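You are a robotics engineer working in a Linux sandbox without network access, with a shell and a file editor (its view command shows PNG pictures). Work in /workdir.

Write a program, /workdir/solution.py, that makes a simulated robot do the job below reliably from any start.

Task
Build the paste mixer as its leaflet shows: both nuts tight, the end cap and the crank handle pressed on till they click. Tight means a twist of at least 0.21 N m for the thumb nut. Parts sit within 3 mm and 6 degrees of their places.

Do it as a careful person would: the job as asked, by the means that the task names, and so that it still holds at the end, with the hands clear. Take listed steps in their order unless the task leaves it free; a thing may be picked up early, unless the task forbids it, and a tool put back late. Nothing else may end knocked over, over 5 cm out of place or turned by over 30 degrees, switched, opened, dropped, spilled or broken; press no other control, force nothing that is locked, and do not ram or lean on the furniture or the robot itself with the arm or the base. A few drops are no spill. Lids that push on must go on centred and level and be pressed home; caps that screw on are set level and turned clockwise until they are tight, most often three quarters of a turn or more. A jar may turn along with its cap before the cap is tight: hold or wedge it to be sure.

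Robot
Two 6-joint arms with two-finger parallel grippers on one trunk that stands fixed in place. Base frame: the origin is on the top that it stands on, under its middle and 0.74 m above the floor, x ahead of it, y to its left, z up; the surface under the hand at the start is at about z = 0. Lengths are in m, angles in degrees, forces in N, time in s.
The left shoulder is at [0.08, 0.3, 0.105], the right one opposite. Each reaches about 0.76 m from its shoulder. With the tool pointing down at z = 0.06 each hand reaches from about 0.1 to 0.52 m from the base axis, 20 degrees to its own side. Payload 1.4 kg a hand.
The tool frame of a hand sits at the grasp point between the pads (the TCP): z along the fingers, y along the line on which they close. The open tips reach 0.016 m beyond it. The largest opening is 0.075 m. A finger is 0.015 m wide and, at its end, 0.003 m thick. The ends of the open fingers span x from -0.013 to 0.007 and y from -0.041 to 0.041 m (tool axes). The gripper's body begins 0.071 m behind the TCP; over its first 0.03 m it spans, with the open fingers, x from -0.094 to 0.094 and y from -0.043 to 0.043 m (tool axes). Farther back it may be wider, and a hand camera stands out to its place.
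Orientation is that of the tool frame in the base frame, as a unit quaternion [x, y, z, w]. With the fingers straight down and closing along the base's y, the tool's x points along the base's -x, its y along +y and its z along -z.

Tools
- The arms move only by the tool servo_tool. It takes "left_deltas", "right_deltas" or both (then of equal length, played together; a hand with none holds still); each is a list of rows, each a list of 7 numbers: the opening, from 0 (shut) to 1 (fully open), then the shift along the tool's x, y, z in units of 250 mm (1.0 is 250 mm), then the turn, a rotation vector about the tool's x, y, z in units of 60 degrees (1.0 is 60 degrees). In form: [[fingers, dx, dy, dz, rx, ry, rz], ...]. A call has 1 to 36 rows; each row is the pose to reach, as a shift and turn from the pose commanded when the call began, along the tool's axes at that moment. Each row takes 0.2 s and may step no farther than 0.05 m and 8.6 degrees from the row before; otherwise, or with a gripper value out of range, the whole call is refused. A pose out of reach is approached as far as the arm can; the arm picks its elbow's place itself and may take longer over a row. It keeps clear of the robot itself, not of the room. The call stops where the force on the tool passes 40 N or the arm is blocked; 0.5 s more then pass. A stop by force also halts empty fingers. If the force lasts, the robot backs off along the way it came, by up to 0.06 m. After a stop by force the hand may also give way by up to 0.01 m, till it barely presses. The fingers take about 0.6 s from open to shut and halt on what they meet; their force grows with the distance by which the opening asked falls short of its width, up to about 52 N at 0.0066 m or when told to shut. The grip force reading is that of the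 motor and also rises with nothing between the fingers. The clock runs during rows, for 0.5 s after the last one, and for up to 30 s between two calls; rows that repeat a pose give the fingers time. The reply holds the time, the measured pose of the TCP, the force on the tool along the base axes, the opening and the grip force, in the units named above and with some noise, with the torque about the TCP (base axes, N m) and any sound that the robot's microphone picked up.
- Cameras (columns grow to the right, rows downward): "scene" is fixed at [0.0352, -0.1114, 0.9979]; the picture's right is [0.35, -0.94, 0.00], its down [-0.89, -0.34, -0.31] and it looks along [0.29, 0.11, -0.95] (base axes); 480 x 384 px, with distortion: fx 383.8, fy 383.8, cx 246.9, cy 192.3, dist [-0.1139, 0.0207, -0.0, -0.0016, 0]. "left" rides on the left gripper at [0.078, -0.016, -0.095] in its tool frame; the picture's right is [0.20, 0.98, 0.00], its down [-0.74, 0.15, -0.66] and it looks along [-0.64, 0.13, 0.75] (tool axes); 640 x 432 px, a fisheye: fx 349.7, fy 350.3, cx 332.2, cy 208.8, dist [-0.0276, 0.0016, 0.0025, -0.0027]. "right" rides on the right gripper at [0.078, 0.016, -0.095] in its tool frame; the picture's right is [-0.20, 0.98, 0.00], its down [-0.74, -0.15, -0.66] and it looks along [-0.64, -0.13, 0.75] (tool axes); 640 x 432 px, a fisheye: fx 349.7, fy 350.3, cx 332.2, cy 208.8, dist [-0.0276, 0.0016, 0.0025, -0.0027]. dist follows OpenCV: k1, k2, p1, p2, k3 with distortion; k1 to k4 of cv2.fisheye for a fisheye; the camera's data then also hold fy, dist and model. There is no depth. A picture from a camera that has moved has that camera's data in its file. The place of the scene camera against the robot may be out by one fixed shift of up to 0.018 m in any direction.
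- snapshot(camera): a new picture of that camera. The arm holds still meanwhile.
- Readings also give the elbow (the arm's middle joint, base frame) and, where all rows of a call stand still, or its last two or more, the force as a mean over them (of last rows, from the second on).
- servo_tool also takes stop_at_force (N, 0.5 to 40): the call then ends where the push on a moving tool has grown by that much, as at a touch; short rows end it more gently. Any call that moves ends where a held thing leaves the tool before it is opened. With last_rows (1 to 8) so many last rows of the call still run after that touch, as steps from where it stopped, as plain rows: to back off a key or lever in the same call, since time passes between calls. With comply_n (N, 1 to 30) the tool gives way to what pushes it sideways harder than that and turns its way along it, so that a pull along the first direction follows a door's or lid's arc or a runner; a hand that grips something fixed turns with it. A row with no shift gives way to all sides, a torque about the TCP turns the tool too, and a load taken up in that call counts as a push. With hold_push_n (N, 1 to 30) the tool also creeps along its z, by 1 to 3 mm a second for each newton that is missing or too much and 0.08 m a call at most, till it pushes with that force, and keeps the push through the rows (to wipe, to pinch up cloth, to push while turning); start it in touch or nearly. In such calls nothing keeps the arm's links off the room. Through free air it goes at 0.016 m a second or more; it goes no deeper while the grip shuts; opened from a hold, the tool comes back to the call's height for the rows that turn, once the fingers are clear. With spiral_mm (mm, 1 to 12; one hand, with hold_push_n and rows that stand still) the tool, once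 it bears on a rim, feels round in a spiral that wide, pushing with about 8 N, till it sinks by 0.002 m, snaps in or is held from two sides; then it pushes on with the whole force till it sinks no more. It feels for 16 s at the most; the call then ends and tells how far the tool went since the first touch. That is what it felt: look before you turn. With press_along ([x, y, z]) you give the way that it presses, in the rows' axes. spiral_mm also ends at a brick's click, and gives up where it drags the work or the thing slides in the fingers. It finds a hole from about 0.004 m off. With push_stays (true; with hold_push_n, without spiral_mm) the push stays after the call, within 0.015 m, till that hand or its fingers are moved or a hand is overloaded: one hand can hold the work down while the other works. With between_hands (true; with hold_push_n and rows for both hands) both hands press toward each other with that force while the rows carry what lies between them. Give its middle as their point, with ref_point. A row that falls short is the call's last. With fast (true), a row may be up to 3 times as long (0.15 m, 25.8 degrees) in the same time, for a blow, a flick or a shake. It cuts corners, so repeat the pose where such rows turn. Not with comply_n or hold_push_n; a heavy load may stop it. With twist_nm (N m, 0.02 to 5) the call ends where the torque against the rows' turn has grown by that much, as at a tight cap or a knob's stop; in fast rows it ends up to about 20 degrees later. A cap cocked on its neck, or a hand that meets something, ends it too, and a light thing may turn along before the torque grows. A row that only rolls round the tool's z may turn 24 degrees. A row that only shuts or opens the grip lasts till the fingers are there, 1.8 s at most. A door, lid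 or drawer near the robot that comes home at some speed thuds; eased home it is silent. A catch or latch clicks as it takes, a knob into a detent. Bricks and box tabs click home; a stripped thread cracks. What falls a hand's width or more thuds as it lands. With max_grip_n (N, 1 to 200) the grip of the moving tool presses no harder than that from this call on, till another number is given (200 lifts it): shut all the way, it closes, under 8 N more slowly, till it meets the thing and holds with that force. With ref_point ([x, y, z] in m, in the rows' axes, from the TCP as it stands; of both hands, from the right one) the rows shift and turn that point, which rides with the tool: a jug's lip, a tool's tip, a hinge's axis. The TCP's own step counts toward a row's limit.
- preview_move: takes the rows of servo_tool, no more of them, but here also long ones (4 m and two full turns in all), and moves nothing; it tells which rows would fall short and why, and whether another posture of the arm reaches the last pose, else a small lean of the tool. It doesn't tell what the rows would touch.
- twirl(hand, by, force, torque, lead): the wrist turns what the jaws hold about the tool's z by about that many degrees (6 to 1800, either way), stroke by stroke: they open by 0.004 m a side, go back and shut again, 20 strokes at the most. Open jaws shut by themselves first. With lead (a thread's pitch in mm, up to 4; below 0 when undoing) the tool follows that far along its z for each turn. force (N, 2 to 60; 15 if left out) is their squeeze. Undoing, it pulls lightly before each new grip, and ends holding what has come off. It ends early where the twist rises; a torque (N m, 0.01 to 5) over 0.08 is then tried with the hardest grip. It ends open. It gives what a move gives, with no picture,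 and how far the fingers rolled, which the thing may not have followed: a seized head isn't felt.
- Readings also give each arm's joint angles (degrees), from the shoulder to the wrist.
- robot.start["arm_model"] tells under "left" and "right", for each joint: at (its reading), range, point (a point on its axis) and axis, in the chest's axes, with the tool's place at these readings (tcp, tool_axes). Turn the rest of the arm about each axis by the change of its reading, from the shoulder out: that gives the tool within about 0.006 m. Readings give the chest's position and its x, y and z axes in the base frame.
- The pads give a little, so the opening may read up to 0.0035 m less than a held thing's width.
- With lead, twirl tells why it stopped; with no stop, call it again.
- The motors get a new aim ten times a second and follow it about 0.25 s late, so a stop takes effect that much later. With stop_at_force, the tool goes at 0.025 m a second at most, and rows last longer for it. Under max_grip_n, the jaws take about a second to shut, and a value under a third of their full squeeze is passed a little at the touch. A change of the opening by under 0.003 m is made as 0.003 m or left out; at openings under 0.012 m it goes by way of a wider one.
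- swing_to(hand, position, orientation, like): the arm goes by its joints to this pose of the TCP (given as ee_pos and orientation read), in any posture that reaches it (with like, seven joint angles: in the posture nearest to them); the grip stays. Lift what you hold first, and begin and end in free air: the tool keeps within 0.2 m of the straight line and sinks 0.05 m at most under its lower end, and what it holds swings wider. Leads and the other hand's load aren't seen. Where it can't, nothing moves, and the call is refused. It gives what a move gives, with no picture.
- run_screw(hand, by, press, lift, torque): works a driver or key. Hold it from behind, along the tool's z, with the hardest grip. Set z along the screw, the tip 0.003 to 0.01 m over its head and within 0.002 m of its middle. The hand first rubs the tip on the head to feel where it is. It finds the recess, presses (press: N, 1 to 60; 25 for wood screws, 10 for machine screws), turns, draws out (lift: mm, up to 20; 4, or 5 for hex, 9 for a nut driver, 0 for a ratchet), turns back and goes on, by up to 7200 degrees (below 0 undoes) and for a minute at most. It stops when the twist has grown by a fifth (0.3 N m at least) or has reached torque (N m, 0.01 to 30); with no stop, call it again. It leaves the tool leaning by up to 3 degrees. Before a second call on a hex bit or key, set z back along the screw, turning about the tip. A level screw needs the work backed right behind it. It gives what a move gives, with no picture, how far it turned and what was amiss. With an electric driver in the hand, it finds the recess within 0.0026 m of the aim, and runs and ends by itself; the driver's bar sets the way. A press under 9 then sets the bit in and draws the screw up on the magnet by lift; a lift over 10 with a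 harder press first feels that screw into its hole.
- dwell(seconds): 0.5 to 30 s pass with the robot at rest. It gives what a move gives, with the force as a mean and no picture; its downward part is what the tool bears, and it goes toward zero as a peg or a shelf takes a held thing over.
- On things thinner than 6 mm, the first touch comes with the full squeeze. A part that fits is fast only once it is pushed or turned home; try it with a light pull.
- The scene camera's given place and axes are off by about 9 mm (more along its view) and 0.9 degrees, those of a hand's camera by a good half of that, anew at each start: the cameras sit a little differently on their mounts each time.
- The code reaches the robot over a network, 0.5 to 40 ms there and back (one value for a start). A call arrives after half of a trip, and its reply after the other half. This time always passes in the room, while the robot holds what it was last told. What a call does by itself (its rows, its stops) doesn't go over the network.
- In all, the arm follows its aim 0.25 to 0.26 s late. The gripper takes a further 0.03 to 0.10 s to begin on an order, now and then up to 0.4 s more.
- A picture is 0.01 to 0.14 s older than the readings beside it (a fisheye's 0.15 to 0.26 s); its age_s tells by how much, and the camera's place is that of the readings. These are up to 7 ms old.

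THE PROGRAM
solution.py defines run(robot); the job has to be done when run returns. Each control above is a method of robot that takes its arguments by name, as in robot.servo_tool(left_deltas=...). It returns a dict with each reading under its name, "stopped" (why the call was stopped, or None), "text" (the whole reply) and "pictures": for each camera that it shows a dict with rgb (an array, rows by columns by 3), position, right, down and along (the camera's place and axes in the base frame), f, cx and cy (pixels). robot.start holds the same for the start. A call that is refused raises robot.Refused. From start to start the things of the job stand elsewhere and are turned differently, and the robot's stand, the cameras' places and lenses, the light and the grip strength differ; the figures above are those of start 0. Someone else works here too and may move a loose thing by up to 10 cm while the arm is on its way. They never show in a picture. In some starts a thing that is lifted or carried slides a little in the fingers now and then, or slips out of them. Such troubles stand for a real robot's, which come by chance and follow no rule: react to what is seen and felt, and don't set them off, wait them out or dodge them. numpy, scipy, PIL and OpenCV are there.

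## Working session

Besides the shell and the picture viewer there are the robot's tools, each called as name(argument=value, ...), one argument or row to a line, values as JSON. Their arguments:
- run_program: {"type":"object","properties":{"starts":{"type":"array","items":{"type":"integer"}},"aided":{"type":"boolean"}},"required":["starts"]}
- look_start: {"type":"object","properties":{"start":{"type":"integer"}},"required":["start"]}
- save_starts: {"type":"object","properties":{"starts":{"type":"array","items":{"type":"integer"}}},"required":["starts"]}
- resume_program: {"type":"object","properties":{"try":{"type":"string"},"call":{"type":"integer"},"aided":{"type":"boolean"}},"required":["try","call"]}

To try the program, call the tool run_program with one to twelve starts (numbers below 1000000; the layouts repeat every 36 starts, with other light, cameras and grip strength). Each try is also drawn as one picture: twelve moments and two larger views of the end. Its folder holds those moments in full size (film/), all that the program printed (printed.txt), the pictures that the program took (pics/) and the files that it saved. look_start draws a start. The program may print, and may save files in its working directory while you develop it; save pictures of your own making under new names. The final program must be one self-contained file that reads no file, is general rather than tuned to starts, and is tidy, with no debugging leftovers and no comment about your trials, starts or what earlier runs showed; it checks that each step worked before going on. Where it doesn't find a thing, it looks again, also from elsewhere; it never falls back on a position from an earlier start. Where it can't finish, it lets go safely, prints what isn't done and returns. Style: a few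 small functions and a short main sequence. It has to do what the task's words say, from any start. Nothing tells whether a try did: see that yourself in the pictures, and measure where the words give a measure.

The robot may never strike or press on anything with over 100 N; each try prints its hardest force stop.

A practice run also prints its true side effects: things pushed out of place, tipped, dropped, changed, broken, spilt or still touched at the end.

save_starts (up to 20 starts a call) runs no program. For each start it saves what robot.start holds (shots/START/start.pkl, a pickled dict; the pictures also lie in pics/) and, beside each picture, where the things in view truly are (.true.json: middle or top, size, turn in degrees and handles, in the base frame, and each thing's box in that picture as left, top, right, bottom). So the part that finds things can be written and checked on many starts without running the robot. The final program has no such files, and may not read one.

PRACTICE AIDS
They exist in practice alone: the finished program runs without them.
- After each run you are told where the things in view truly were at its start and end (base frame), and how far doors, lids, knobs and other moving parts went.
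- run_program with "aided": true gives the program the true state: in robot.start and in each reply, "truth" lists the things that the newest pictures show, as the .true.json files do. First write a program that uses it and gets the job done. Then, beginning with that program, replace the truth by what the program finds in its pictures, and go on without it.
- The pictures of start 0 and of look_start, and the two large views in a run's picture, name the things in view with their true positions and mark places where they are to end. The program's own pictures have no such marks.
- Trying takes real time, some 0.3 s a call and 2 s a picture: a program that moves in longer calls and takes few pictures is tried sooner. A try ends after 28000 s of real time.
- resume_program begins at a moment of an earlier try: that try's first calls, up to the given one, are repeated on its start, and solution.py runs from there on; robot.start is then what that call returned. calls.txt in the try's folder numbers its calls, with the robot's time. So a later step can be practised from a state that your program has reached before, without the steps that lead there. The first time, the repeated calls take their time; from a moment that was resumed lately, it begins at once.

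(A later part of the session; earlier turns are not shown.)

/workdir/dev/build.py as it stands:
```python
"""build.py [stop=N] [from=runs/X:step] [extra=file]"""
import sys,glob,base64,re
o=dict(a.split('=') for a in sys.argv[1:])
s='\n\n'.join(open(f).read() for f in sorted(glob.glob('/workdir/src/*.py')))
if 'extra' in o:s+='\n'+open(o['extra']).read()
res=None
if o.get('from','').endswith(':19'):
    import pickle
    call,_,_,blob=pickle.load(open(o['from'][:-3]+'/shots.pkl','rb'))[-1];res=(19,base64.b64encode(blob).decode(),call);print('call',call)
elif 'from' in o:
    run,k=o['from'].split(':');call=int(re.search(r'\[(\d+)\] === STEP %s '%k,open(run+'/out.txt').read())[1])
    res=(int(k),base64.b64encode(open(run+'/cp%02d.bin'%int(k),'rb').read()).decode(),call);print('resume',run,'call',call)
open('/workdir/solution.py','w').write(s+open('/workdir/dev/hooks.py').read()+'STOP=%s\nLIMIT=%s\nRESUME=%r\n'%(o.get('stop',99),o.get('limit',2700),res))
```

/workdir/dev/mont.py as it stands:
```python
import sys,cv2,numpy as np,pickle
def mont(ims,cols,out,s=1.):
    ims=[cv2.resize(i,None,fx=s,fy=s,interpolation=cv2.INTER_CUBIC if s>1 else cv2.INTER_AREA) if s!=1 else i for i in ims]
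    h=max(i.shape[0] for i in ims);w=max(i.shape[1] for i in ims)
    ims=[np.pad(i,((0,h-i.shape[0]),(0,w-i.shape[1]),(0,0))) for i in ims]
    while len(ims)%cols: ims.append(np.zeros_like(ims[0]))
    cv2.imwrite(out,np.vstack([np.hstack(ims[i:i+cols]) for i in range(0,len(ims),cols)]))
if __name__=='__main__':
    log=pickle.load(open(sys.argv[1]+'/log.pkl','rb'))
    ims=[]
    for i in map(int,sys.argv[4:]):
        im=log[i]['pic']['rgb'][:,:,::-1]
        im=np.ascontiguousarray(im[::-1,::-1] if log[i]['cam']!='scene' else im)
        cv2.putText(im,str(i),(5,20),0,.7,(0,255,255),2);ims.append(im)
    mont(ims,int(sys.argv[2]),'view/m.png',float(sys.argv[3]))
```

```bash
cd /workdir && cat src/80_skills.py
```

```text
# ---------------------------------------------------------------- handling

TIGHT = 0.33
TWISTS = {"small gear": [0, -5, 5, -12, 12, -21, 21, -31, 31, -41, 41], "crank": [0, -3, 3, -7, 7, -14, 14, -22, 22]}


class Seat:
    """Where a part belongs on another one (mm), how far it slides down to there, and how many turns of it fit."""

    def __init__(self, parent, x, z, depth, ways=24, phase=0):
        self.parent, self.depth, self.ways, self.part = parent, depth * MM, ways, None
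        self.local, self.clicks = pose([x * MM, 0, z * MM], turn(2, phase * DEG)), parent.world.clicks

    @property
    def pose(self):
        return self.parent.pose @ self.local

    @property
    def clicked(self):
        return self.parent.world.clicks > self.clicks

    def turns(self, ways=None):
        return self.pose @ spin(np.linspace(0, 2 * np.pi, ways or self.ways, endpoint=False))

    def offset(self, part):
        return (inv(self.pose) @ part.pose)[:3, 3]

    def hand(self, part, height, twist=0.0):
        """The hand's pose that holds the part so high above the seat."""
        return self.pose @ rise(height) @ spin(twist) @ inv(part.local)


def approach(arm, part, held, opening):
    """Brings the open fingers round the part, looking at it on the way down. Returns the grip."""
    arm.other.park()
    arm.opening = opening
    arm.travel(arm.reading_for(rise(40 * MM) @ part.pose @ held))
    for height, doubt, least in ((35 * MM, 3, 0.4), (12 * MM, 1, 0.2)):
        arm.glide(rise(height) @ part.pose @ held)
        arm.expect_at(rise(height) @ part.pose @ held)
        look(arm)
        part.loosen(spread([doubt, doubt, 0], [0, 0, doubt * (part.name not in ROUND or lies(part.pose))]), pose(part.centre))
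        share = match(arm.view, part, 0.4)[0]
        note("  seen %.2f" % share)  #DEV
        if share < least and not part.trusted:
            arm.lift(40 * MM - height)
            find(part)
            raise Setback("the %s was not where it had been seen" % part.name)
        if part.name in GEARS:
            T = part.pose @ held
            sight_square(arm.view, part)
            held = inv(part.pose) @ T
    arm.settle(rise(2 * MM) @ part.pose @ held, 1.0 * MM)
    arm.glide(part.pose @ held)
    arm.expect_at(part.pose @ held)
    look(arm)
    match(arm.view, part)
    return held


def grasp(arm, part):
    part.attach(arm.hand)
    arm.load, part.handled, part.fitted, part.trusted = part, True, False, False
    arm.glide(opening=0, max_grip_n=200)


def pick(arm, part, held, aside):
    """Grips the part, which the pads draw to their middle, and lifts it."""
    width, shift = GRIPS[part.name][0] * MM, pose([0, aside, 0])
    held = approach(arm, part, held @ shift, width + 11 * MM + 2 * abs(aside)) @ inv(shift)
    part.local = part.local @ held @ shift @ inv(held)
    arm.way_back = part.pose, inv(held)
    grasp(arm, part)
    note("gripped", part.name, "width %.1f" % (arm.width / MM), "off", show(inv(held) @ inv(part.local))[:3], err(part))  #DEV
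    if arm.width > width + 5 * MM:
        let_go(arm)
        find(part)
        raise Setback("the fingers met something wider than the " + part.name)
    part.loosen(spread([1, 3, 1], [2, 2, 2]) * (1 + abs(aside) / (15 * MM)), arm.pads)
    part.tie(arm.hand, arm.hand.pose @ inv(held), spread([99, 0.5, 99], [3, 99, 9]), arm.pads)
    if part.name == "bowl":
        part.local = inv(held)
    arm.lift(40 * MM)
    check_load(arm)


def check_load(arm):
    """Checks that the part is still in the fingers and looks how. Returns how well the mixer matched."""
    part = arm.load
    before = part.local  #DEV
    mixer = look(arm)
    if arm.empty:
        raise Setback("the %s is not in the fingers" % part.name)
    part.loosen(spread(0.2, 0.4), arm.pads)
    share = 1 if part.name == "bowl" else track(arm.view, [part], {part: spread([3, 0.3, 3], [1, 8, 1])}, arm.pads)
    note("  held %.2f" % share, show(pose(-PAD) @ part.local @ inv(before) @ pose(PAD)), "w %.1f mixer %.2f" % (arm.width / MM, mixer), err(part))  #DEV
    if share < (0.1 if part.name == "small gear" else 0.3) or arm.width > (GRIPS[part.name][0] + 3) * MM:
        raise Setback("the %s sits badly in the fingers" % part.name)
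    return mixer


def sight_seat(arm, seat):
    """Looks at the held part and at what it goes on."""
    if check_load(arm) < 0.25:
        find_mixer(arm)
        raise Setback("the mixer was not where it had been seen")
    if seat.parent.name not in FRAMEWORK:
        seat.parent.loosen(spread([0.3, 0.3, 0], 0.3))
        track(arm.view, [seat.parent], {seat.parent: spread([1.5, 1.5, 0.3], [2, 2, 4 * (seat.parent.name not in ROUND)])})
        note("  parent %.2f" % match(arm.view, seat.parent, 9)[0], show(seat.parent.local), err(seat.parent))  #DEV


def line_up(arm, part, seat):
    """Brings the held part just above the mouth of its seat."""
    if part.name == "beater":
        edgewise = arm.width > 8.4 * MM
        part.recast(part.pose @ spin(wrapped(heading(part.local[1]) + edgewise * np.pi / 4, np.pi / 2)))
    cost, _, goal = best_carry(arm, part, None, seat.turns(), seat.depth, inv(part.local))
    if cost > 10 and part.name in ROUND:
        goal = best_carry(arm, part, None, seat.turns(120), seat.depth, inv(part.local))[2]
    if goal is None:
        raise Setback("the %s cannot reach its place in this grip" % part.name)
    seat.local = inv(seat.parent.pose) @ goal
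    for clearance in (10 * MM, 20 * MM):
        arm.travel(arm.reading_for(seat.hand(part, seat.depth + clearance + part.sway)))
        for height, within in ((6 * MM + part.sway, 1.2 * MM), (3 * MM, 0.6 * MM)):
            arm.glide(seat.hand(part, seat.depth + height))
            sight_seat(arm, seat)
            arm.settle(seat.hand(part, seat.depth + height), within)
        note("  lined up", seat.offset(part) / MM)  #DEV
        if norm(seat.offset(part)[:2]) < 8 * MM:
            return
        arm.lift(25 * MM)
    raise Setback("something keeps the %s from its place" % part.name)


def sink(arm, part, seat, twist):
    """Lowers the held part till it bears on something, and returns its height above the seat."""
    while True:
        goal = max(seat.offset(part)[2] - 8 * MM, -6 * MM)
        arm.glide(seat.hand(part, goal, twist), pace=3.5 * MM)
        height = seat.offset(part)[2]
        if height - goal > 5.5 * MM or height < 0 or arm.empty:
            note("  sunk", seat.offset(part) / MM, "twist %.0f" % (twist / DEG), arm.reply[arm.side + "_force"], err(part))  #DEV
            return height


def rub(arm, part, seat, twist):
    """Slides the held part to and fro on what it bears on, from corner to corner, till it drops."""
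    start, force = seat.offset(part), 1.2
    T = seat.hand(part, start[2] - MM, twist)
    for angle in np.radians([45, 233, 37, 135, 323, 127, 280, 80, 190, 0]):
        arm.glide(arm.leaning(T, seat.pose[:3, :3] @ turn(2, angle) @ [force, 0, -2]), pace=4 * MM)
        note("   rub", show(inv(seat.pose) @ part.pose))  #DEV
        shift = seat.offset(part) - start
        if shift[2] < -2 * MM:
            return True
        force = min(force * (1.25 if norm(shift) < 3 * MM else 0.8), 2.5)
    return False


def ease_down(arm, part, seat, floor):
    """Lowers the held part onto its seat; where it catches, it is rubbed about, then lifted and tried afresh."""
    low_catch = part.name in ("cover", "beater")
    for tries, twist in enumerate(np.radians(TWISTS.get(part.name, [0, 0, 0, 0]))):
        if tries:
            height = seat.offset(part)[2]
            above = max(height, seat.depth * (height > seat.depth - 6 * MM)) + 3.5 * MM
            T = seat.hand(part, above, twist)
            if slack(arm.reading_for(T)) < 0 or arm.room(T, laden=False) < -MM:
                continue
            arm.lead = np.zeros(6)
            arm.lift(above - height + MM)
            part.loosen(spread([1, 0.2, 1], [1, 3, 1]), arm.pads)
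            sight_seat(arm, seat)
            arm.settle(seat.hand(part, above, twist), 0.8 * MM)
        while sink(arm, part, seat, twist) > floor + min(2.5 + tries, 4 if low_catch else 6) * MM and not arm.empty:
            if not rub(arm, part, seat, twist):
                break
        else:
            return
    raise Setback("the %s does not go down" % part.name)


def let_go(arm):
    part = arm.load
    arm.lead = np.zeros(6)
    arm.glide(arm.hand.pose)
    part.attach(arm.world)
    arm.load = None
    arm.lift(35 * MM, opening=max(GRIPS[part.name][0] * MM, arm.width) + 7 * MM)


def set_down(arm, T):
    """Puts the held part on the table."""
    part = arm.load
    arm.travel(arm.reading_for(rise(30 * MM) @ T @ inv(part.local)))
    for height in range(12, -7, -3):
        arm.glide(rise(height * MM) @ T @ inv(part.local))
        if (part.pose - T)[2, 3] > (height + 4) * MM:
            break
    let_go(arm)
    lay(part, T, 3, 5)
    match(arm.snap(), part)


def put_aside(arm, part):
    """Puts the held part on a free spot, or failing that back where it was taken."""
    for rest in RESTS[part.name]:
        rolls = rest @ spin(np.arange(12 if lies(rest) else 1) * np.pi / 6)
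        stop = best_carry(arm, part, None, resting_places(part, rolls, 400), 30 * MM, inv(part.local))[2]
        if stop is not None:
            return set_down(arm, stop)
    source, part.local = arm.way_back
    set_down(arm, source)


def fetch(part, seat):
    """Picks the part up in a grip that reaches its seat, by way of the table if need be. Returns the arm."""
    for _ in range(4):
        arm, held, aside, stop = plan_carry(part, seat.turns(), seat.depth)
        pick(arm, part, held, aside)
        if stop is None:
            return arm
        set_down(arm, stop)
    raise Setback("the %s cannot be brought to its place" % part.name)


def insert(part, seat, floor=0.0):
    """Slides the part onto its seat. Returns the arm, its fingers still shut."""
    arm = fetch(part, seat)
    try:
        line_up(arm, part, seat)
        ease_down(arm, part, seat, floor)
    except Setback:
        dropped_onto_seat = arm.empty and norm(seat.offset(part)[:2]) < 5 * MM
        if not dropped_onto_seat:
            raise
    return arm


def confirm(arm, part, seat, floor=0.0):
    """Looks whether the part sits on its seat, or so high above it at most."""
    part.attach(seat.parent)
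    part.local = rise(min(floor - seat.offset(part)[2], 0)) @ part.local
    part.loosen(spread(0.5, 0.5))
    jolt = spread([1.5, 1.5, 3], [2, 2, 4 * (part.name not in ROUND)])
    look(arm)
    share = track(arm.view, [part], {part: jolt})
    if share < 0.45:
        views = views_of(arm, pivot(part, part.pose)[:3, 3], 0.24, 3, [part])
        share = np.mean([track(view, [part], {part: 2 * jolt}) for view in views] or 0)
        arm.world.now()
    elif part.name in SQUARES:
        sight_square(arm.view, part)
    note("FITTED", part.name, "%.2f" % share, show(inv(seat.pose) @ part.pose), err(part))  #DEV
    if share < 0.35 and not part.fitted:
        find(part)
        raise Setback("the %s has not stayed in its place" % part.name)
    if norm(seat.offset(part)) > floor + 8 * MM:
        raise Setback("the %s is not quite home" % part.name)
    if floor == 0:
        part.loosen(spread([0, 0, 0.5], [0.5, 0.5, 0]))
        part.tie(seat.parent, seat.pose, spread([0.6, 0.6, 0.2], [0.3, 0.3, 99]))
    part.fitted = True


def fit(part, seat, floor=0.0):
    arm = insert(part, seat, floor)
    let_go(arm)
    confirm(arm, part, seat, floor)


def nudge(bowl, seat):
    """Pushes the bowl's rim in small steps, till the fingers are where the rim belongs."""
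    arm, T = plan_nudge(bowl, seat)
    out, aim = unit((moved(T, PAD)[0] - seat.pose[:3, 3]) * [1, 1, 0]), norm(seat.offset(bowl)) + MM
    beside = pose((aim + 7 * MM) * out) @ T
    arm.other.park()
    arm.opening = 0
    arm.travel(arm.reading_for(rise(25 * MM) @ beside))
    arm.settle(beside, 1.5 * MM)
    look(arm)
    while aim > -12 * MM:
        arm.glide(pose(aim * out) @ T, pace=2 * MM)
        short = (arm.pads - T @ pose(PAD))[:3, 3] @ out
        note("   push %.1f %.1f" % (aim / MM, short / MM))  #DEV
        if short < 0.3 * MM:
            break
        aim -= np.clip(0.7 * short, 0.6 * MM, 2 * MM)
    arm.glide(beside, rise(25 * MM) @ beside)
    arm.glide(opening=30 * MM)


def centre_bowl(bowl, seat, within=2.2 * MM):
    """The ring leaves the bowl too much play, so it is checked from above and nudged till it is in the middle."""
    for tries in range(8):
        sight_rim(view_from_above(bowl), bowl, seat)
        note("   RIM", seat.offset(bowl) / MM, err(bowl))  #DEV
        if norm(seat.offset(bowl)) < max(within, (1.2 + tries / 6) * MM):
            return
        nudge(bowl, seat)
    raise Setback("the bowl does not come to rest in the middle")


def fit_bowl(bowl, seat):
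    arm = fetch(bowl, seat)
    line_up(arm, bowl, seat)
    arm.settle(seat.hand(bowl, 1.5 * MM), 0.5 * MM)
    let_go(arm)
    confirm(arm, bowl, seat)
    centre_bowl(bowl, seat, 1.3 * MM)


def fit_crank(crank, seat):
    """Leaves the crank over the post, which bears it when the handle is pressed on. It droops within its play."""
    arm = insert(crank, seat)
    angle = heading((inv(crank.pose) @ crank.world.all("base")[0].pose)[:3, 0])
    arm.glide(rise(MM) @ crank.pose @ spin(angle) @ inv(crank.local))
    seat.parent.local = seat.parent.local @ spin(heading((inv(seat.pose) @ crank.pose)[:3, 0]))
    let_go(arm)
    confirm(arm, crank, seat)
    for body in (seat.parent, crank):
        body.local = body.local @ spin(2 * DEG, 1)
    crank.loosen(spread([0.6, 0.6, 0.2], [1, 1.5, 2]))


def spin_down(arm, nut, seat, held):
    """Spins the nut down in a grip that slips once it bears. Returns the twist that reads while it runs free."""
    drags = []
    for count in range(170 // (len(held) - 1)):
        stroke = seat.pose @ rise(np.clip(seat.offset(nut)[2], 0, 8 * MM)) @ held
        if count % 4 == 0:
            arm.settle(stroke[0], 1.5 * MM)
            look(arm)
            nut.loosen(spread([0.2, 0.2, 2], 0))
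            match(arm.view, nut)
        arm.glide(*stroke[1:], opening=0, max_grip_n=30, fast=True)
        drags.append(arm.reply[arm.side + "_moment"][2])
        arm.glide(*stroke[-2::-1], opening=44 * MM, fast=True)
        if drags[-1] > min(np.median(drags), 0.1) + 0.15 and seat.offset(nut)[2] < 4.5 * MM:
            break
    note("  drags", drags, seat.offset(nut) / MM, err(nut))  #DEV
    return min(np.percentile(drags, 30), 0.12)


def tighten(arm, seat, held, free):
    """Turns the nut on slowly in a firm grip. Tells whether its twist has become enough."""
    for _ in range(12):
        arm.glide(seat.pose @ held, opening=44 * MM)
        twists = [free]
        for angle in np.radians(np.arange(4, 41, 4)):
            arm.glide(seat.pose @ spin(-angle) @ held, opening=0, max_grip_n=200)
            twists.append(arm.reply[arm.side + "_moment"][2])
            note("  tighten %.2f" % twists[-1], (inverse(arm.aim) - arm.reading)[3:] / DEG, [t["yaw"] for t in D.truth if t["name"] == "thumb nut"])  #DEV
            if np.mean(twists[-2:]) - free > TIGHT:
                return True
    return False


def screw_on(nut, seat):
    if not nut.fitted:
        fit(nut, seat, 9 * MM)
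    arm, held = plan_stroke(nut, seat)
    arm.other.park()
    arm.opening = 44 * MM
    arm.travel(arm.reading_for(seat.pose @ rise(35 * MM) @ held[0]))
    tight = tighten(arm, seat, held[len(held) // 2 - 1], spin_down(arm, nut, seat, held))
    arm.glide(arm.hand.pose, rise(35 * MM) @ arm.hand.pose, opening=44 * MM)
    if not tight:
        raise Setback("the nut does not get tight")
    confirm(arm, nut, seat)


def bear_down(arm, seat):
    """Presses straight down, harder and harder, till something clicks or the hand slips."""
    T = arm.hand.pose
    for force in range(3, 40, 3):
        sunk = np.clip((arm.hand.pose - T)[2, 3], -10 * MM, 0)
        stopped = arm.glide(arm.leaning(rise(sunk) @ T, -force * UP), pace=4 * MM)
        shift = (arm.hand.pose - T)[:3, 3]
        note("  press", force, shift / MM, arm.reply[arm.side + "_force"], [(t["centre"][2], t["yaw"], t["tilt"]) for t in D.truth if t["name"] in ("crank arm", "crank handle", "end cap")])  #DEV
        if stopped or seat.clicked or norm(shift * [2, 2, 1]) > 20 * MM:
            break
    arm.glide(arm.hand.pose)


def press_on(part, seat):
    """Starts the part on its pin, then presses it home with the shut fingers."""
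    if not part.fitted:
        fit(part, seat, 3 * MM)
    if not seat.clicked:
        arm, T = plan_press(part)
        arm.other.park()
        arm.travel(arm.reading_for(rise(20 * MM) @ T))
        arm.glide(rise(8 * MM) @ T, opening=0)
        arm.settle(rise(4 * MM) @ T, 0.8 * MM)
        arm.glide(T)
        bear_down(arm, seat)
        arm.glide(rise(20 * MM) @ T)
        arm.glide(opening=30 * MM)
        part.fitted = seat.clicked
        confirm(arm, part, seat, 3 * MM)
        if not seat.clicked:
            arm.blocked.append(T)
            raise Setback("the %s has not clicked" % part.name)
```

```bash
cd /workdir && for s in 93 108 111 116 109 110 113; do echo "## $s"; grep -n -E "BOWL|nudge|RIM|push|TILTS end" runs/037_start$s/out.txt | cut -c1-220 | head -20; done; ls runs/037_start94; cat dev/hooks.py | head -120
```

```text
## 93
78:[352] BOWL [-2. -1.] -127.0 [324. 64.] -88.0 0
80:[358] RIM [ 1. -2.3 -0. ] | err [-0.5 -0.4 0. ] tilt 0/0
81:[358] nudge left cost 0.1 [ 24.5 -55.1 44. ]
82:[363] push 3.5 5.0
83:[364] push 1.5 4.1
84:[365] push -0.5 1.6
85:[366] BOWL [-1. -1.] -126.0 [324. 64.] -88.0 0
86:[366] push -1.7 -0.1
87:[371] RIM [ 0.2 -0.8 0. ] | err [-0.9 0.2 0. ] tilt 0/0
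378:[1466] RIM [1.3 0.5 0. ] | err [ 0.4 1.2 -0. ] tilt 0/0
379:[1468] TILTS end bowl [ 1. -1. 40.] 0; drive gear [ 61. -0.1 120. ] 0; crank [ 82. -0.9 149. ] 5; handle [106. -1.7 158. ] 5; cap [ 61. -0.1 153. ] 0;
## 108
64:[251] BOWL [-3. -2.] -95.0 [335. 132.] -88.0 0
65:[252] BOWL [-2. -2.] -95.0 [335. 132.] -88.0 0
67:[257] RIM [ 2. -1.5 0. ] | err [-0.4 0.1 0. ] tilt 0/0
68:[257] nudge left cost 0.0 [ 48.8 -35.4 44. ]
69:[263] push 3.5 4.0
70:[264] push 1.5 2.2
71:[265] push -0.0 1.4
72:[266] BOWL [-1. -1.] -95.0 [335. 132.] -88.0 0
73:[266] push -1.0 -0.2
74:[271] RIM [-0.8 0. 0. ] | err [-1.7 1.2 0. ] tilt 0/0
409:[1311] RIM [-0.3 0. 0. ] | err [-1.2 1.1 0. ] tilt 0/0
410:[1313] TILTS end bowl [ 1. -1. 40.] 0; drive gear [ 62.1 0.8 121. ] 3; crank [ 85.1 2. 148. ] 5; handle [109.1 2.2 156. ] 5; cap [ 64.1 1.8 153. ] 3;
## 111
64:[250] BOWL [-2. -2.] 97.0 [355. -20.] -90.0 0
66:[256] RIM [-0.3 -2.5 0. ] | err [-0.4 0.1 0. ] tilt 0/0
67:[256] nudge left cost 0.0 [ -6.3 -60. 44. ]
68:[262] push 3.5 4.1
69:[263] push 1.5 1.9
70:[264] BOWL [-1. -2.] 97.0 [355. -20.] -90.0 0
71:[264] push 0.2 1.3
72:[265] push -0.7 0.9
73:[266] push -1.3 0.9
74:[267] BOWL [ 0. -1.] 97.0 [355. -20.] -90.0 0
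75:[267] push -1.9 -0.2
76:[273] RIM [-0. 0.7 -0. ] | err [-1.5 0.5 -0. ] tilt 0/0
438:[1338] RIM [ 0.3 0. -0. ] | err [-0.8 0.2 -0. ] tilt 0/0
439:[1340] TILTS end bowl [ 1. 0. 40.] 0; drive gear [ 62. 0. 121.] 3; crank [ 85. 2. 148.] 6;
## 116
64:[245] BOWL [ 0. -1.] -36.0 [355. 30.] -90.0 0
65:[247] BOWL [ 1. -1.] -36.0 [355. 30.] -90.0 0
66:[249] BOWL [ 2. -1.] -36.0 [355. 30.] -90.0 0
67:[250] BOWL [ 3. -2.] -35.0 [355. 30.] -90.0 0
69:[254] !! TESTBOWL left off
70:[258] RIM [ 0.3 3.3 -0. ] | err [-0.2 -0.3 0. ] tilt 0/0
381:[1301] RIM [-0.3 4.5 0. ] | err [0. 1. 0.] tilt 0/0
382:[1301] nudge left cost 0.8 [-6.3 60. 44. ]
383:[1309] push 5.5 5.7
384:[1310] push 3.5 3.7
385:[1311] BOWL [ 2. -1.] -35.0 [355. 30.] -90.0 0
386:[1311] push 1.5 2.2
387:[1312] BOWL [ 1. -1.] -35.0 [355. 30.] -90.0 0
388:[1312] push 0.0 1.1
389:[1313] BOWL [ 0. -1.] -35.0 [355. 30.] -90.0 0
390:[1313] push -0.8 0.7
391:[1314] push -1.4 0.6
392:[1315] BOWL [-1. 0.] -35.0 [355. 30.] -90.0 0
393:[1315] push -2.0 -0.5
394:[1320] RIM [0. 0. 0.] | err [0. 1. 0.] tilt 0/0
## 109
64:[242] BOWL [1. 1.] 135.0 [408. -35.] -94.0 0
65:[244] BOWL [2. 1.] 135.0 [408. -35.] -94.0 0
67:[249] !! TESTBOWL left off
68:[252] RIM [1. 2.3 0. ] | err [-0.3 0.1 0. ] tilt 0/0
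184:[1128] TILTS end bowl [-1.1 1.9 40. ] 0; drive gear [ 61.1 0.3 121. ] 0;
## 110
61:[265] BOWL [4. 2.] -109.0 [305. 130.] -90.0 0
63:[268] !! TESTBOWL left off
64:[271] RIM [ 3.2 3.3 -0. ] | err [-0.3 -0. 0. ] tilt 0/0
220:[1268] TILTS end bowl [-2. 4. 40.] 0; drive gear [ 60. 1. 121.] 0;
## 113
67:[242] BOWL [-3. 1.] -21.0 [355. -70.] -90.0 0
69:[245] !! TESTBOWL left off
70:[248] RIM [-2. -0.2 0. ] | err [0.2 1.1 0. ] tilt 0/0
121:[870] TILTS end bowl [-1. -3. 40.] 0; drive gear [347. 53. 35.] 0;
calls.txt
cp00.bin
cp01.bin
cp02.bin
cp03.bin
cp04.bin
cp05.bin
cp06.bin
cp07.bin
film
film.png
out.txt
pics
plays.pkl
printed.txt
shots.pkl
solution.py


# ---- dev hooks
import pickle, time, base64, zlib, io, traceback
np.set_printoptions(precision=1, suppress=True, linewidth=200, legacy='1.25')
class D: f=None; calls=0; t=0; shots=[]; world=None; truth={}; t0=time.time(); robot=None
def show(T): return to_twist(T)*np.r_[[1e3]*3,[1/DEG]*3]
def note(*a):
    if D.f is None: D.f=open('out.txt','w')
    print('[%d]'%D.calls,' '.join(' '.join(str(x) for x in a).split()),file=D.f,flush=True)
class Spy:
    def __init__(s,r): s.r=r; s.start=r.start; s.Refused=r.Refused
    def __getattr__(s,name):
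        def call(**kw):
            o=getattr(s.r,name)(**kw); D.calls+=1; D.t=o.get('t',D.t)
            ex=[(k,v) for k,v in o.items() if 'reach' in k or 'sound' in k or 'heard' in k or 'micro' in k]
            if 'click' in o.get('text','') or 'thud' in o.get('text','') or 'crack' in o.get('text',''): ex=ex or o['text'][-200:]
            if o.get('stopped') or ex: note('  !!',name,str(o.get('stopped'))[:110],ex or '')
            if time.time()-D.t0>LIMIT: note('LIMIT'); raise KeyboardInterrupt
            if o.get('truth'):
                D.truth=o['truth'];ts={t['name']:t for t in D.truth}
                if 'mixer base' in ts and 'mixer bowl' in ts:
                    b,c=ts['mixer base'],ts['mixer bowl'];v=np.r_[(np.array(c['centre'])-b['centre'])[:2]/MM,c['yaw']/2,np.array(b['centre'][:2])/MM]
                    if norm(v[:2])<9 and c['centre'][2]<.042 and np.abs(v-getattr(D,'bowl',0)).max()>.9: D.bowl=v;note('  BOWL',v[:2],c['yaw'],v[3:],b['yaw'],b['tilt'])
            return o
        return call
class Pk(pickle.Pickler):
    def persistent_id(s,o):
        if isinstance(o,Spy): return 'robot'
        if isinstance(o,type) and globals().get(o.__name__) is o and o.__name__!='Rotation': return 'class '+o.__name__
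        if isinstance(o,View): return 'none'
        if isinstance(o,list):
            for k,v in SHAPES.items():
                if o is v: return 'shape '+k
class Upk(pickle.Unpickler):
    def persistent_load(s,p):
        return D.robot if p=='robot' else None if p=='none' else SHAPES[p[6:]] if p[:5]=='shape' else globals()[p[6:]]
_sinit=Solid.__init__
Solid.__getstate__=lambda s:s.args
_SC={}
def _sset(s,st):
    key=pickle.dumps(st)
    if key not in _SC: _sinit(s,*st[0],**st[1]); _SC[key]=vars(s)
    vars(s).update(_SC[key])
Solid.__setstate__=_sset
def dumps(w): b=io.BytesIO(); Pk(b).dump(w); return zlib.compress(b.getvalue(),1)
def loads(b):
    w=Upk(io.BytesIO(zlib.decompress(b))).load()
    for a in w.arms: vars(a).setdefault('blocked',[])
    for a in w.bodies: vars(a).setdefault('trusted',False); vars(a).setdefault('handled',False); vars(a).setdefault('sway',0.06*max(a.size[0]-.1,0))
    return w
def checkpoint(world,k,name):
    note('=== STEP',k,name,'t %.0f real %.0f cpu %.0f'%(D.t,time.time()-D.t0,time.process_time()))
    open('cp%02d.bin'%k,'wb').write(dumps(world))
    if k>=STOP: raise KeyboardInterrupt
def resume(world):
    if not RESUME: return -1
    w=loads(base64.b64decode(RESUME[1])); vars(world).update(vars(w)); world.world=world
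    for f in world.frames:
        f.world=world
        if f.parent is w: f.parent=world
    for a in world.arms:
        a.world=world
        if a.side+'_ee_pos' in D.robot.start: a.read(D.robot.start)
    D.calls=RESUME[2]
    return RESUME[0]
_vi=View.__init__
def _vinit(s,arm,picture):
    _vi(s,arm,picture); s.call=D.calls
    if D.robot: D.shots.append((D.calls,arm.side,{k:v for k,v in picture.items() if k!='rgb'},dumps(arm.world)))
View.__init__=_vinit
_run=run
def run(robot):
    D.robot=Spy(robot); D.t0=time.time()
    try: _run(D.robot); tilts('end')
    except KeyboardInterrupt: pass
    except Exception: note(traceback.format_exc()); raise
    finally:
        note('END t %.0f real %.0f cpu %.0f'%(D.t,time.time()-D.t0,time.process_time())); pickle.dump(D.shots,open('shots.pkl','wb')); pickle.dump(D.plays,open('plays.pkl','wb'))
NAMES={'mixer base':'base','mixer bowl':'bowl','gear deck':'deck','gear cover':'cover','crank arm':'crank','thumb nut':'nut','crank handle':'handle','end cap':'cap'}
def err(part):
    """belief minus truth, in the mixer base's axes"""
    if not D.truth: return ''
    base=part.world.all('base')[0]
    for t in D.truth:
        if t['name'] in('mixer base','base'): D.base=pose([*t['centre'][:2],0],turn(2,(t['yaw']%180-180)*DEG))
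    c=[t for t in D.truth if NAMES.get(t['name'],t['name'])==part.name]
    if not c or not hasattr(D,'base'): return '| -'
    me=moved(inv(base.pose),part.centre)[0];d=lambda t:me-moved(inv(D.base),np.array(t['centre']))[0]
    t=min(c,key=lambda t:norm(d(t)));R=(inv(base.pose)@part.pose)[:3,:3]
    s='| err %s tilt %.0f/%d'%(d(t)/MM,np.arccos(min(R[2,2],1))/DEG,t['tilt'])
    if part.name not in ROUND or part.name=='beater': s+=' dyaw %.0f'%(wrapped(heading(R[:,0])-t['yaw']*DEG+heading(D.base[:3,0]),np.pi/2)/DEG)
    return s
def tilts(label,names=('drive gear','crank','cap','handle','bowl')):
    if not D.truth: return
    old=D.truth;D.robot.snapshot(camera='scene');ts={NAMES.get(t['name'],t['name']):t for t in D.truth};D.truth=old
    if 'base' in ts: D.base=pose([*ts['base']['centre'][:2],0],turn(2,(ts['base']['yaw']%180-180)*DEG))
    note('TILTS',label,*['%s %s %d;'%(n,moved(inv(D.base),np.array(t['centre']))[0]/MM,t['tilt']) for n,t in ts.items() if n in names and (t['centre'][2]>.03) or n in GRIPS and 2<t['tilt']<45])
D.plays=[]
_play=Arm.play
def _p(s,path,**o):
    r=_play(s,path,**o);D.plays.append((D.calls,s.side,inverse(s.aim),s.reading,np.r_[s.reply[s.side+'_force'],s.reply[s.side+'_moment']],r,s.reply['text']));return r
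Arm.play=_p
```

```bash
cd /workdir && for s in 94 95 109 112; do echo "## $s"; grep -n -E "FOUND|TESTDROP|locate (drive|small|cap)" runs/037_start$s/out.txt | cut -c1-260 | head -24; done; cat dev/e11.py; cat dev/ff.py
```

```text
## 94
13:[105] locate drive gear 0.9 (array([ 226.1, -331.3, 0. ]), False)
21:[105] locate small gear 0.84 (array([445.6, 35.6, 0. ]), False)
22:[105] locate small gear 0.79 (array([ 572.7, -303.5, -0. ]), False)
26:[105] locate cap 0.97 (array([ 389.3, -336.6, 0. ]), False)
29:[105] locate cap 0.97 (array([ 389.3, -336.6, 0. ]), False)
48:[173] !! TESTDROP long sleeve at [ 58.3 181.3 151.4]
54:[206] FOUND long sleeve True [-10.4 78.5 9.9] | err [-0. -0.9 -0.1] tilt 89/90
58:[224] FOUND long sleeve True [-10.1 78.6 10.3] | err [ 0.4 -0.8 0.3] tilt 90/90
180:[603] !! TESTDROP drive gear at [171.7 -49. 164.8]
182:[612] locate drive gear 0.91 (array([ 327.8, -249.2, 28.5]), True)
183:[621] locate drive gear 0.83 (array([ 326.8, -249.5, 28.7]), True)
184:[621] FOUND drive gear True [170.6 -61.6 16.3] | err [-0.1 -0.6 0.3] tilt 111/112 dyaw 22
194:[667] locate drive gear 0.57 (array([286.6, 266.1, 28.3]), True)
195:[677] locate drive gear 0.0 (array([286.6, 266.1, 28.3]), True)
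196:[686] locate drive gear 0.0 (array([286.6, 266.1, 28.3]), True)
197:[770] locate drive gear 0.84 (array([287.9, 266.4, 28.2]), True)
198:[779] locate drive gear 0.48 (array([286.2, 266.5, 28.3]), True)
199:[779] FOUND drive gear False [-306.2 36.9 16.2] | err [ 0.1 -1. 0.2] tilt 111/112 dyaw 3
201:[788] locate drive gear 0.66 (array([286.1, 266.8, 28.5]), True)
202:[797] locate drive gear 0.6 (array([285.1, 266.3, 28.6]), True)
203:[797] FOUND drive gear True [-306.3 36.4 17.2] | err [ 0.1 -1.5 1.2] tilt 110/112 dyaw 4
213:[841] locate drive gear 0.52 (array([219.2, 288.2, 28.3]), True)
214:[851] locate drive gear 0.0 (array([219.2, 288.2, 28.3]), True)
215:[860] locate drive gear 0.0 (array([219.2, 288.2, 28.3]), True)
## 95
13:[115] locate drive gear 0.86 (array([ 386.8, -418. , -0. ]), False)
21:[115] locate small gear 1.03 (array([ 494.1, -109.9, -0. ]), False)
22:[115] locate small gear 0.92 (array([ 470., -336., 0.]), False)
26:[115] locate cap 1.0 (array([ 216.8, -273.2, 0. ]), False)
29:[115] locate cap 0.4 (array([ 225.7, -117.9, 9. ]), True)
37:[136] !! TESTDROP long sleeve at [-96.9 -84.9 128.8]
41:[155] FOUND long sleeve True [-151.1 -66.3 10.2] | err [-2.2 -1.6 0.2] tilt 90/90
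109:[409] !! TESTDROP bush at [ 91.8 -29.1 120.3]
113:[425] FOUND bush True [ 91.3 -33.3 20. ] | err [ 0.8 -5.9 -100. ] tilt 0/5
166:[587] locate drive gear 0.88 (array([ 398.7, -472. , -0. ]), False)
167:[587] FOUND drive gear True [468. 80.8 34.7] | err [ 3.4 -1.3 -0.3] tilt 0/0 dyaw 45
177:[608] !! TESTDROP drive gear at [109.9 59.2 162.2]
179:[617] locate drive gear 0.52 (array([ 428.5, -114.4, 28.1]), True)
180:[626] locate drive gear 0.6 (array([ 428.5, -112.3, 28.2]), True)
181:[636] locate drive gear 0.68 (array([ 423.3, -112.8, 28.3]), True)
182:[645] locate drive gear 0.26 (array([ 427.9, -112.6, 28.2]), True)
183:[738] locate drive gear 0.51 (array([ 427.1, -113.4, 28.1]), True)
184:[738] FOUND drive gear False [110.1 133.1 15.9] | err [ 0.4 -0.8 -0.1] tilt 111/112 dyaw -17
186:[747] locate drive gear 0.45 (array([ 427.5, -113.3, 28.1]), True)
187:[756] locate drive gear 0.11 (array([ 433.6, -115.3, 28.2]), True)
188:[766] locate drive gear 0.63 (array([ 428.5, -113.8, 28.1]), True)
189:[775] locate drive gear 0.46 (array([ 428.1, -115.2, 28.2]), True)
190:[868] locate drive gear 0.5 (array([ 428. , -114.2, 28.2]), True)
191:[868] FOUND drive gear False [110.1 133.9 15.8] | err [ 0.5 -0. -0.2] tilt 111/112 dyaw -15
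## 109
13:[109] locate drive gear 0.87 (array([ 603. , -255.1, -0. ]), False)
21:[109] locate small gear 0.94 (array([ 105.6, -107.5, 0. ]), False)
22:[109] locate small gear 0.86 (array([ 188.2, -337.8, 0. ]), False)
26:[109] locate cap 1.0 (array([ 287.3, -304.2, 0. ]), False)
29:[109] locate cap 1.0 (array([ 287.3, -304.2, 0. ]), False)
86:[309] !! TESTDROP bush at [ 64.2 -21.1 117.4]
90:[327] FOUND bush True [ 61.7 -59.1 20. ] | err [ 0.5 -0.2 -0. ] tilt 0/180
147:[516] !! TESTDROP small gear at [ 94.4 -154.7 133.7]
149:[526] locate small gear 0.33 (array([ 240. , -116.4, 0. ]), False)
150:[535] locate small gear 0.0 (array([ 240. , -116.4, 0. ]), False)
151:[545] locate small gear 0.78 (array([ 237.6, -122.3, 0. ]), False)
152:[554] locate small gear 0.23 (array([ 241.1, -112.9, 0. ]), False)
153:[641] locate small gear 0.45 (array([ 243.2, -119.3, 0. ]), False)
154:[641] FOUND small gear False [ 93.8 -150.3 9.5] | err [-1.2 3.4 -0.5] tilt 0/180 dyaw 1
156:[650] locate small gear 0.41 (array([ 239.7, -116.7, 0. ]), False)
157:[659] locate small gear 0.0 (array([ 239.7, -116.7, 0. ]), False)
158:[665] locate small gear 0.76 (array([ 239.4, -123.3, 0. ]), False)
159:[674] locate small gear 0.24 (array([ 240.9, -125.9, 0. ]), False)
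160:[761] locate small gear 0.5 (array([ 242.7, -119. , 0. ]), False)
161:[761] FOUND small gear False [ 93.5 -150.9 9.5] | err [-1.5 2.9 -0.5] tilt 0/180 dyaw 1
163:[770] locate small gear 0.33 (array([ 245.7, -120.9, 0. ]), False)
164:[779] locate small gear 0.0 (array([ 245.7, -120.9, 0. ]), False)
165:[788] locate small gear 0.78 (array([ 237.7, -121.2, 0. ]), False)
166:[797] locate small gear 0.21 (array([ 239. , -128.2, 0. ]), False)
## 112
13:[105] locate drive gear 0.91 (array([ 291.9, -320.7, -0. ]), False)
21:[105] locate small gear 0.94 (array([147.4, -95.5, -0. ]), False)
22:[105] locate small gear 0.95 (array([ 254.5, -418.5, -0. ]), False)
26:[105] locate cap 1.0 (array([ 358.2, -457.1, 0. ]), False)
29:[105] locate cap 0.55 (array([ 507.8, -138.6, 8.9]), True)
37:[127] !! TESTDROP long sleeve at [-126.1 -29. 163.2]
41:[146] FOUND long sleeve True [-202.5 -61.2 10.5] | err [-0.6 -1. 0.5] tilt 90/90
202:[679] FOUND short sleeve True [283.5 -32.2 14.9] | err [ 1.1 0.4 -0.1] tilt 0/0
282:[1009] !! TESTDROP cap at [ 63.4 15.6 192.3]
284:[1015] locate cap 0.18 (array([ 305.8, -225.8, 24.9]), True)
285:[1024] locate cap 0.0 (array([ 305.8, -225.8, 24.9]), True)
286:[1034] locate cap 0.41 (array([522. , -63.2, 14. ]), False)
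287:[1118] locate cap 0.87 (array([523.1, -64.7, 0. ]), False)
288:[1127] locate cap 0.75 (array([523.3, -58.8, 9.1]), True)
289:[1127] FOUND cap True [ -8.3 185.2 9.3] | -
294:[1153] locate cap 0.57 (array([515.3, -51.7, -0. ]), False)
295:[1162] locate cap 0.0 (array([515.3, -51.7, -0. ]), False)
296:[1171] locate cap 0.48 (array([516.1, -51.9, -0. ]), False)
297:[1255] locate cap 0.63 (array([516. , -52.2, 0. ]), False)
298:[1265] locate cap 0.32 (array([515.5, -50.9, 14. ]), False)
299:[1265] FOUND cap False [-23.3 182.8 7.1] | -
301:[1274] locate cap 0.33 (array([499.4, -32.3, 9. ]), True)
302:[1283] locate cap 0.0 (array([499.4, -32.3, 9. ]), True)
303:[1292] locate cap 0.56 (array([512.5, -57.7, 9. ]), True)
_tr=Arm.travel
class X:done=set();rng=None
WHICH={'nut':.5,'crank':.6,'cap':.6,'handle':.5}
def _t(s,goal):
    if X.rng is None:X.rng=np.random.default_rng(int(abs(s.robot.start['left_ee_pos'][0])*1e4+abs(s.robot.start['right_ee_pos'][2])*1e7))
    if s.load and s.load not in X.done and traceback.extract_stack()[-2].name=='line_up':
        X.done.add(s.load)
        if X.rng.random()<WHICH.get(s.load.name,0):
            s.get_clear();way=s.route(goal)
            if way:
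                p=through([inverse(s.aim),*way]);f=X.rng.uniform(.2,.95);s.play(thinned(forward(p[:max(2,int(len(p)*f))])))
                s.glide(opening=s.width+12*MM);s.glide(opening=0);s.snap();note('  !! TESTDROP',s.load.name,'at',moved(inv(s.world.all('base')[0].pose),s.load.centre)[0]/MM);raise Setback('slip')
    _tr(s,goal)
Arm.travel=_t
_f=find
def find(part):
    try:_f(part)
    finally:note('  FOUND',part.name,part.known,moved(inv(part.world.all('base')[0].pose),part.centre)[0]/MM,err(part))
_ps=persist
def persist(a,*b,tries=6):return _ps(a,*b,tries=tries)
_cb=centre_bowl
def centre_bowl(bowl,seat,within=2.2*MM):
    if within<2*MM and int(bowl.world.all('base')[0].centre[0]*1e5)%2: within=9*MM;note('  !! TESTBOWL left off')
    _cb(bowl,seat,within)
WHICH={'nut':.25,'crank':.2,'cap':.5,'handle':.3,'short sleeve':.2,'long sleeve':.15,'bush':.3,'small gear':.2,'drive gear':.3}
"""ff.py RUN start:call ... : redo a look_for that ended at this call, draw the result"""
import sys;sys.path.insert(0,'/workdir/dev')
from sh import *
import re
ims=[]
for a in sys.argv[2:]:
    s,c=a.split(':');r='/workdir/runs/%s_start%s'%(sys.argv[1],s);c=int(c)
    m=re.search(r'\[%d\] locate ([a-z ]+) [\d.]+ \(array\(\[(.*)\]\), (\w+)'%c,open(r+'/out.txt').read());p=np.array(eval(m[2]))*MM
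    cs=[k for k in shots(r) if k<=c][-3:];w,_=state(r,cs[-1]);views=[state(r,k,w)[1] for k in cs]
    part=[b for b in w.all(m[1]) if b.handled and not b.fitted][0]
    locate(part,views,p)
    for v in views: ims.append(draw(v,part,200));print(a,Outline(v,part).length,norm(v.recall()[:3,3]-part.centre))
mont(ims,6,'/workdir/view/m.png')
```

```bash
cd /workdir && cat dev/sh.py; python3 dev/build.py limit=4800; python3 dev/ff.py 037 94:667 94:779 95:617 95:645 109:526 109:554 112:1153 112:1265
```

```text
"""sh.py RUN cols size  call[:name[:name..]] ...   (name '-' = whole picture; suffix ! = no fit)"""
import sys,pickle,glob,time,os;sys.path.insert(0,'/workdir/dev')
os.environ['OMP_NUM_THREADS']='1'
from mont import mont
for f in sorted(glob.glob('/workdir/src/*.py'))+['/workdir/dev/hooks.py']:exec(compile(open(f).read(),f,'exec'))
np.set_printoptions(precision=2,suppress=True,linewidth=200,legacy='1.25')
note=print
def rundir(r): return r if r!='.' and os.path.isdir(r) else sorted(glob.glob('/workdir/runs/%s*'%r))[-1] if r!='.' else sorted(glob.glob('/workdir/runs/*'))[-1]
_S={}
def shots(run):
    run=rundir(run)
    if run not in _S:
        s=pickle.load(open(run+'/shots.pkl','rb'))
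        fs=sorted((f for f in glob.glob(run+'/pics/*.png') if 'scene' not in f),key=lambda f:int(os.path.basename(f).split('_')[0]))[-len(s):]
        _S[run]={x[0]:(*x,f) for x,f in zip(s,fs)}
    return _S[run]
def state(run,call,world=None):
    c,side,meta,blob,f=shots(run)[call];assert side in f,(side,f)
    w=loads(blob);arm=next(a for a in w.arms if a.side==side)
    if world is not None:
        b=next(a for a in world.arms if a.side==side);b.reading,b.width=arm.reading,arm.width;b.assume(b.reading,b.width);w,arm=world,b
    return w,View(arm,dict(meta,rgb=cv2.imread(f)[:,:,::-1]))
def draw(view,body,size=300,fit=True,extra=None):
    o=Outline(view,body)
    if o.length<25:return np.zeros((size,size,3),np.uint8)
    sh=o.fit((body.doubt(view.arm.camera)+(0 if extra is None else np.diag(extra**2)))*(1 if fit else 1e-6))
    px,_=o.placed(o.twist);c=(px.min(0)+px.max(0))/2;h=int(np.ptp(px,axis=0).max()*.6)+12;s=size/2/h
    im=cv2.getRectSubPix(np.uint8(255*np.clip(o.view.rgb/200,0,1)**.7),(2*h,2*h),tuple(map(float,c)))[:,:,::-1];im=cv2.resize(im,(size,size),interpolation=cv2.INTER_CUBIC)
    for u,g in zip(px,o.good):cv2.circle(im,tuple((((u-c)*s+size/2-.5)*16).astype(int)),14,(0,255,0) if g else (255,0,255),-1,cv2.LINE_AA,4)
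    im=np.ascontiguousarray(im[::-1,::-1]);cv2.putText(im,'%s %.2f'%(body.name,sh),(3,14),0,.5,(0,255,255),1);return im
def nearest(w,v,name):
    return min((b for b in w.bodies if b.name.startswith(name.replace('_',' '))),key=lambda b:norm(b.centre-v.arm.hand.pose[:3,3])+(not b.known))
def whole(v,size):
    im=np.uint8(255*np.clip(v.rgb/200,0,1)**.7)[::-1,::-1,::-1];return np.ascontiguousarray(cv2.resize(im,(size*640//432,size),interpolation=cv2.INTER_AREA if size<432 else cv2.INTER_CUBIC))
def cp(run,k): return loads(open(rundir(run)+'/cp%02d.bin'%k,'rb').read())
def survey_views(run,w):
    import re
    end=int(re.search(r'\[(\d+)\] === STEP 0',open(rundir(run)+'/out.txt').read())[1])
    return [state(run,c,w)[1] for c in list(shots(run))[6:] if c<=end]
def plan_image(views,h=0):
    p=top_view(views,h);rgb=np.exp((p+tone(GREY))@inv(OPPONENT).T)-12
    return np.ascontiguousarray(np.uint8(255*np.clip(rgb/200,0,1)**.7)[:,:,::-1])
def topx(p): return np.int32((np.atleast_2d(p)[:,1::-1]-[MAP_Y[0],MAP_X[0]])/CELL)
if __name__=='__main__':
    ims=[];size=int(sys.argv[3])
    for a in sys.argv[4:]:
        c,*names=a.split(':');w,v=state(sys.argv[1],int(c))
        for n in names or ['-']:
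            im=whole(v,size) if n=='-' else draw(v,nearest(w,v,n.strip('!')),size,n[-1]!='!')
            cv2.putText(im,c,(3,size-6),0,.5,(0,255,255),1);ims.append(im)
    mont(ims,int(sys.argv[2]),'/workdir/view/m.png')
def overlay(w,v,names=None):
    im=whole(v,432)
    for b in w.bodies:
        if b.known and (b.fitted or b is v.arm.load if names is None else b.name in names):
            o=Outline(v,b)
            if o.length:
                for u in o.placed(np.zeros(6))[0]:cv2.circle(im,(int(639.5-u[0]),int(431.5-u[1])),0 if b.name!='base' else 1,(0,255,0),-1)
    return im
locate drive gear 0.5 (array([288.28, 265.7 ,  28.18]), True)
94:667 797.3929499938422 0.2634593338329644
94:667 797.4987613830754 0.2634703025564844
94:667 787.5400504399826 0.265001227812455
locate drive gear 0.51 (array([287.18, 266.56,  28.26]), True)
94:779 1052.4001790900998 0.18793534161469053
94:779 1069.1118474595219 0.18991701739438763
94:779 987.2169431289756 0.18847555601306554
locate drive gear 0.51 (array([ 428.52, -114.41,   28.1 ]), True)
95:617 647.9903635211159 0.3017926966091777
95:617 403.999893911506 0.305340863496529
95:617 682.0289988666607 0.29873429207242025
locate drive gear 0.32 (array([ 427.85, -112.64,   28.17]), True)
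95:645 1115.076390683044 0.1881932842294636
95:645 1059.6584508517305 0.19216649432851363
95:645 1041.678861726158 0.19604123143680527
locate small gear 0.33 (array([ 239.97, -116.37,    0.  ]), False)
109:526 345.00094419973095 0.2701755954755272
109:526 381.5744172970818 0.2715049519766498
109:526 365.0768514805869 0.2697831327585043
locate small gear 0.24 (array([ 241.03, -112.93,    0.  ]), False)
109:554 483.6165767741977 0.1934387142087206
109:554 527.2962984167286 0.1872017260208807
109:554 463.7632010833863 0.19646651590451605
locate cap 0.59 (array([515.26, -51.7 ,  -0.  ]), False)
112:1153 48.92738570244693 0.278540476263932
112:1153 73.53033506091109 0.2747688461536069
112:1153 62.73974868585625 0.2792736223978712
locate cap 0.41 (array([516.09, -49.47,   0.  ]), False)
112:1265 84.07903748843393 0.19520263776701643
112:1265 79.33223193801594 0.19588971580123585
112:1265 128.73487397318624 0.19179937204832898
```

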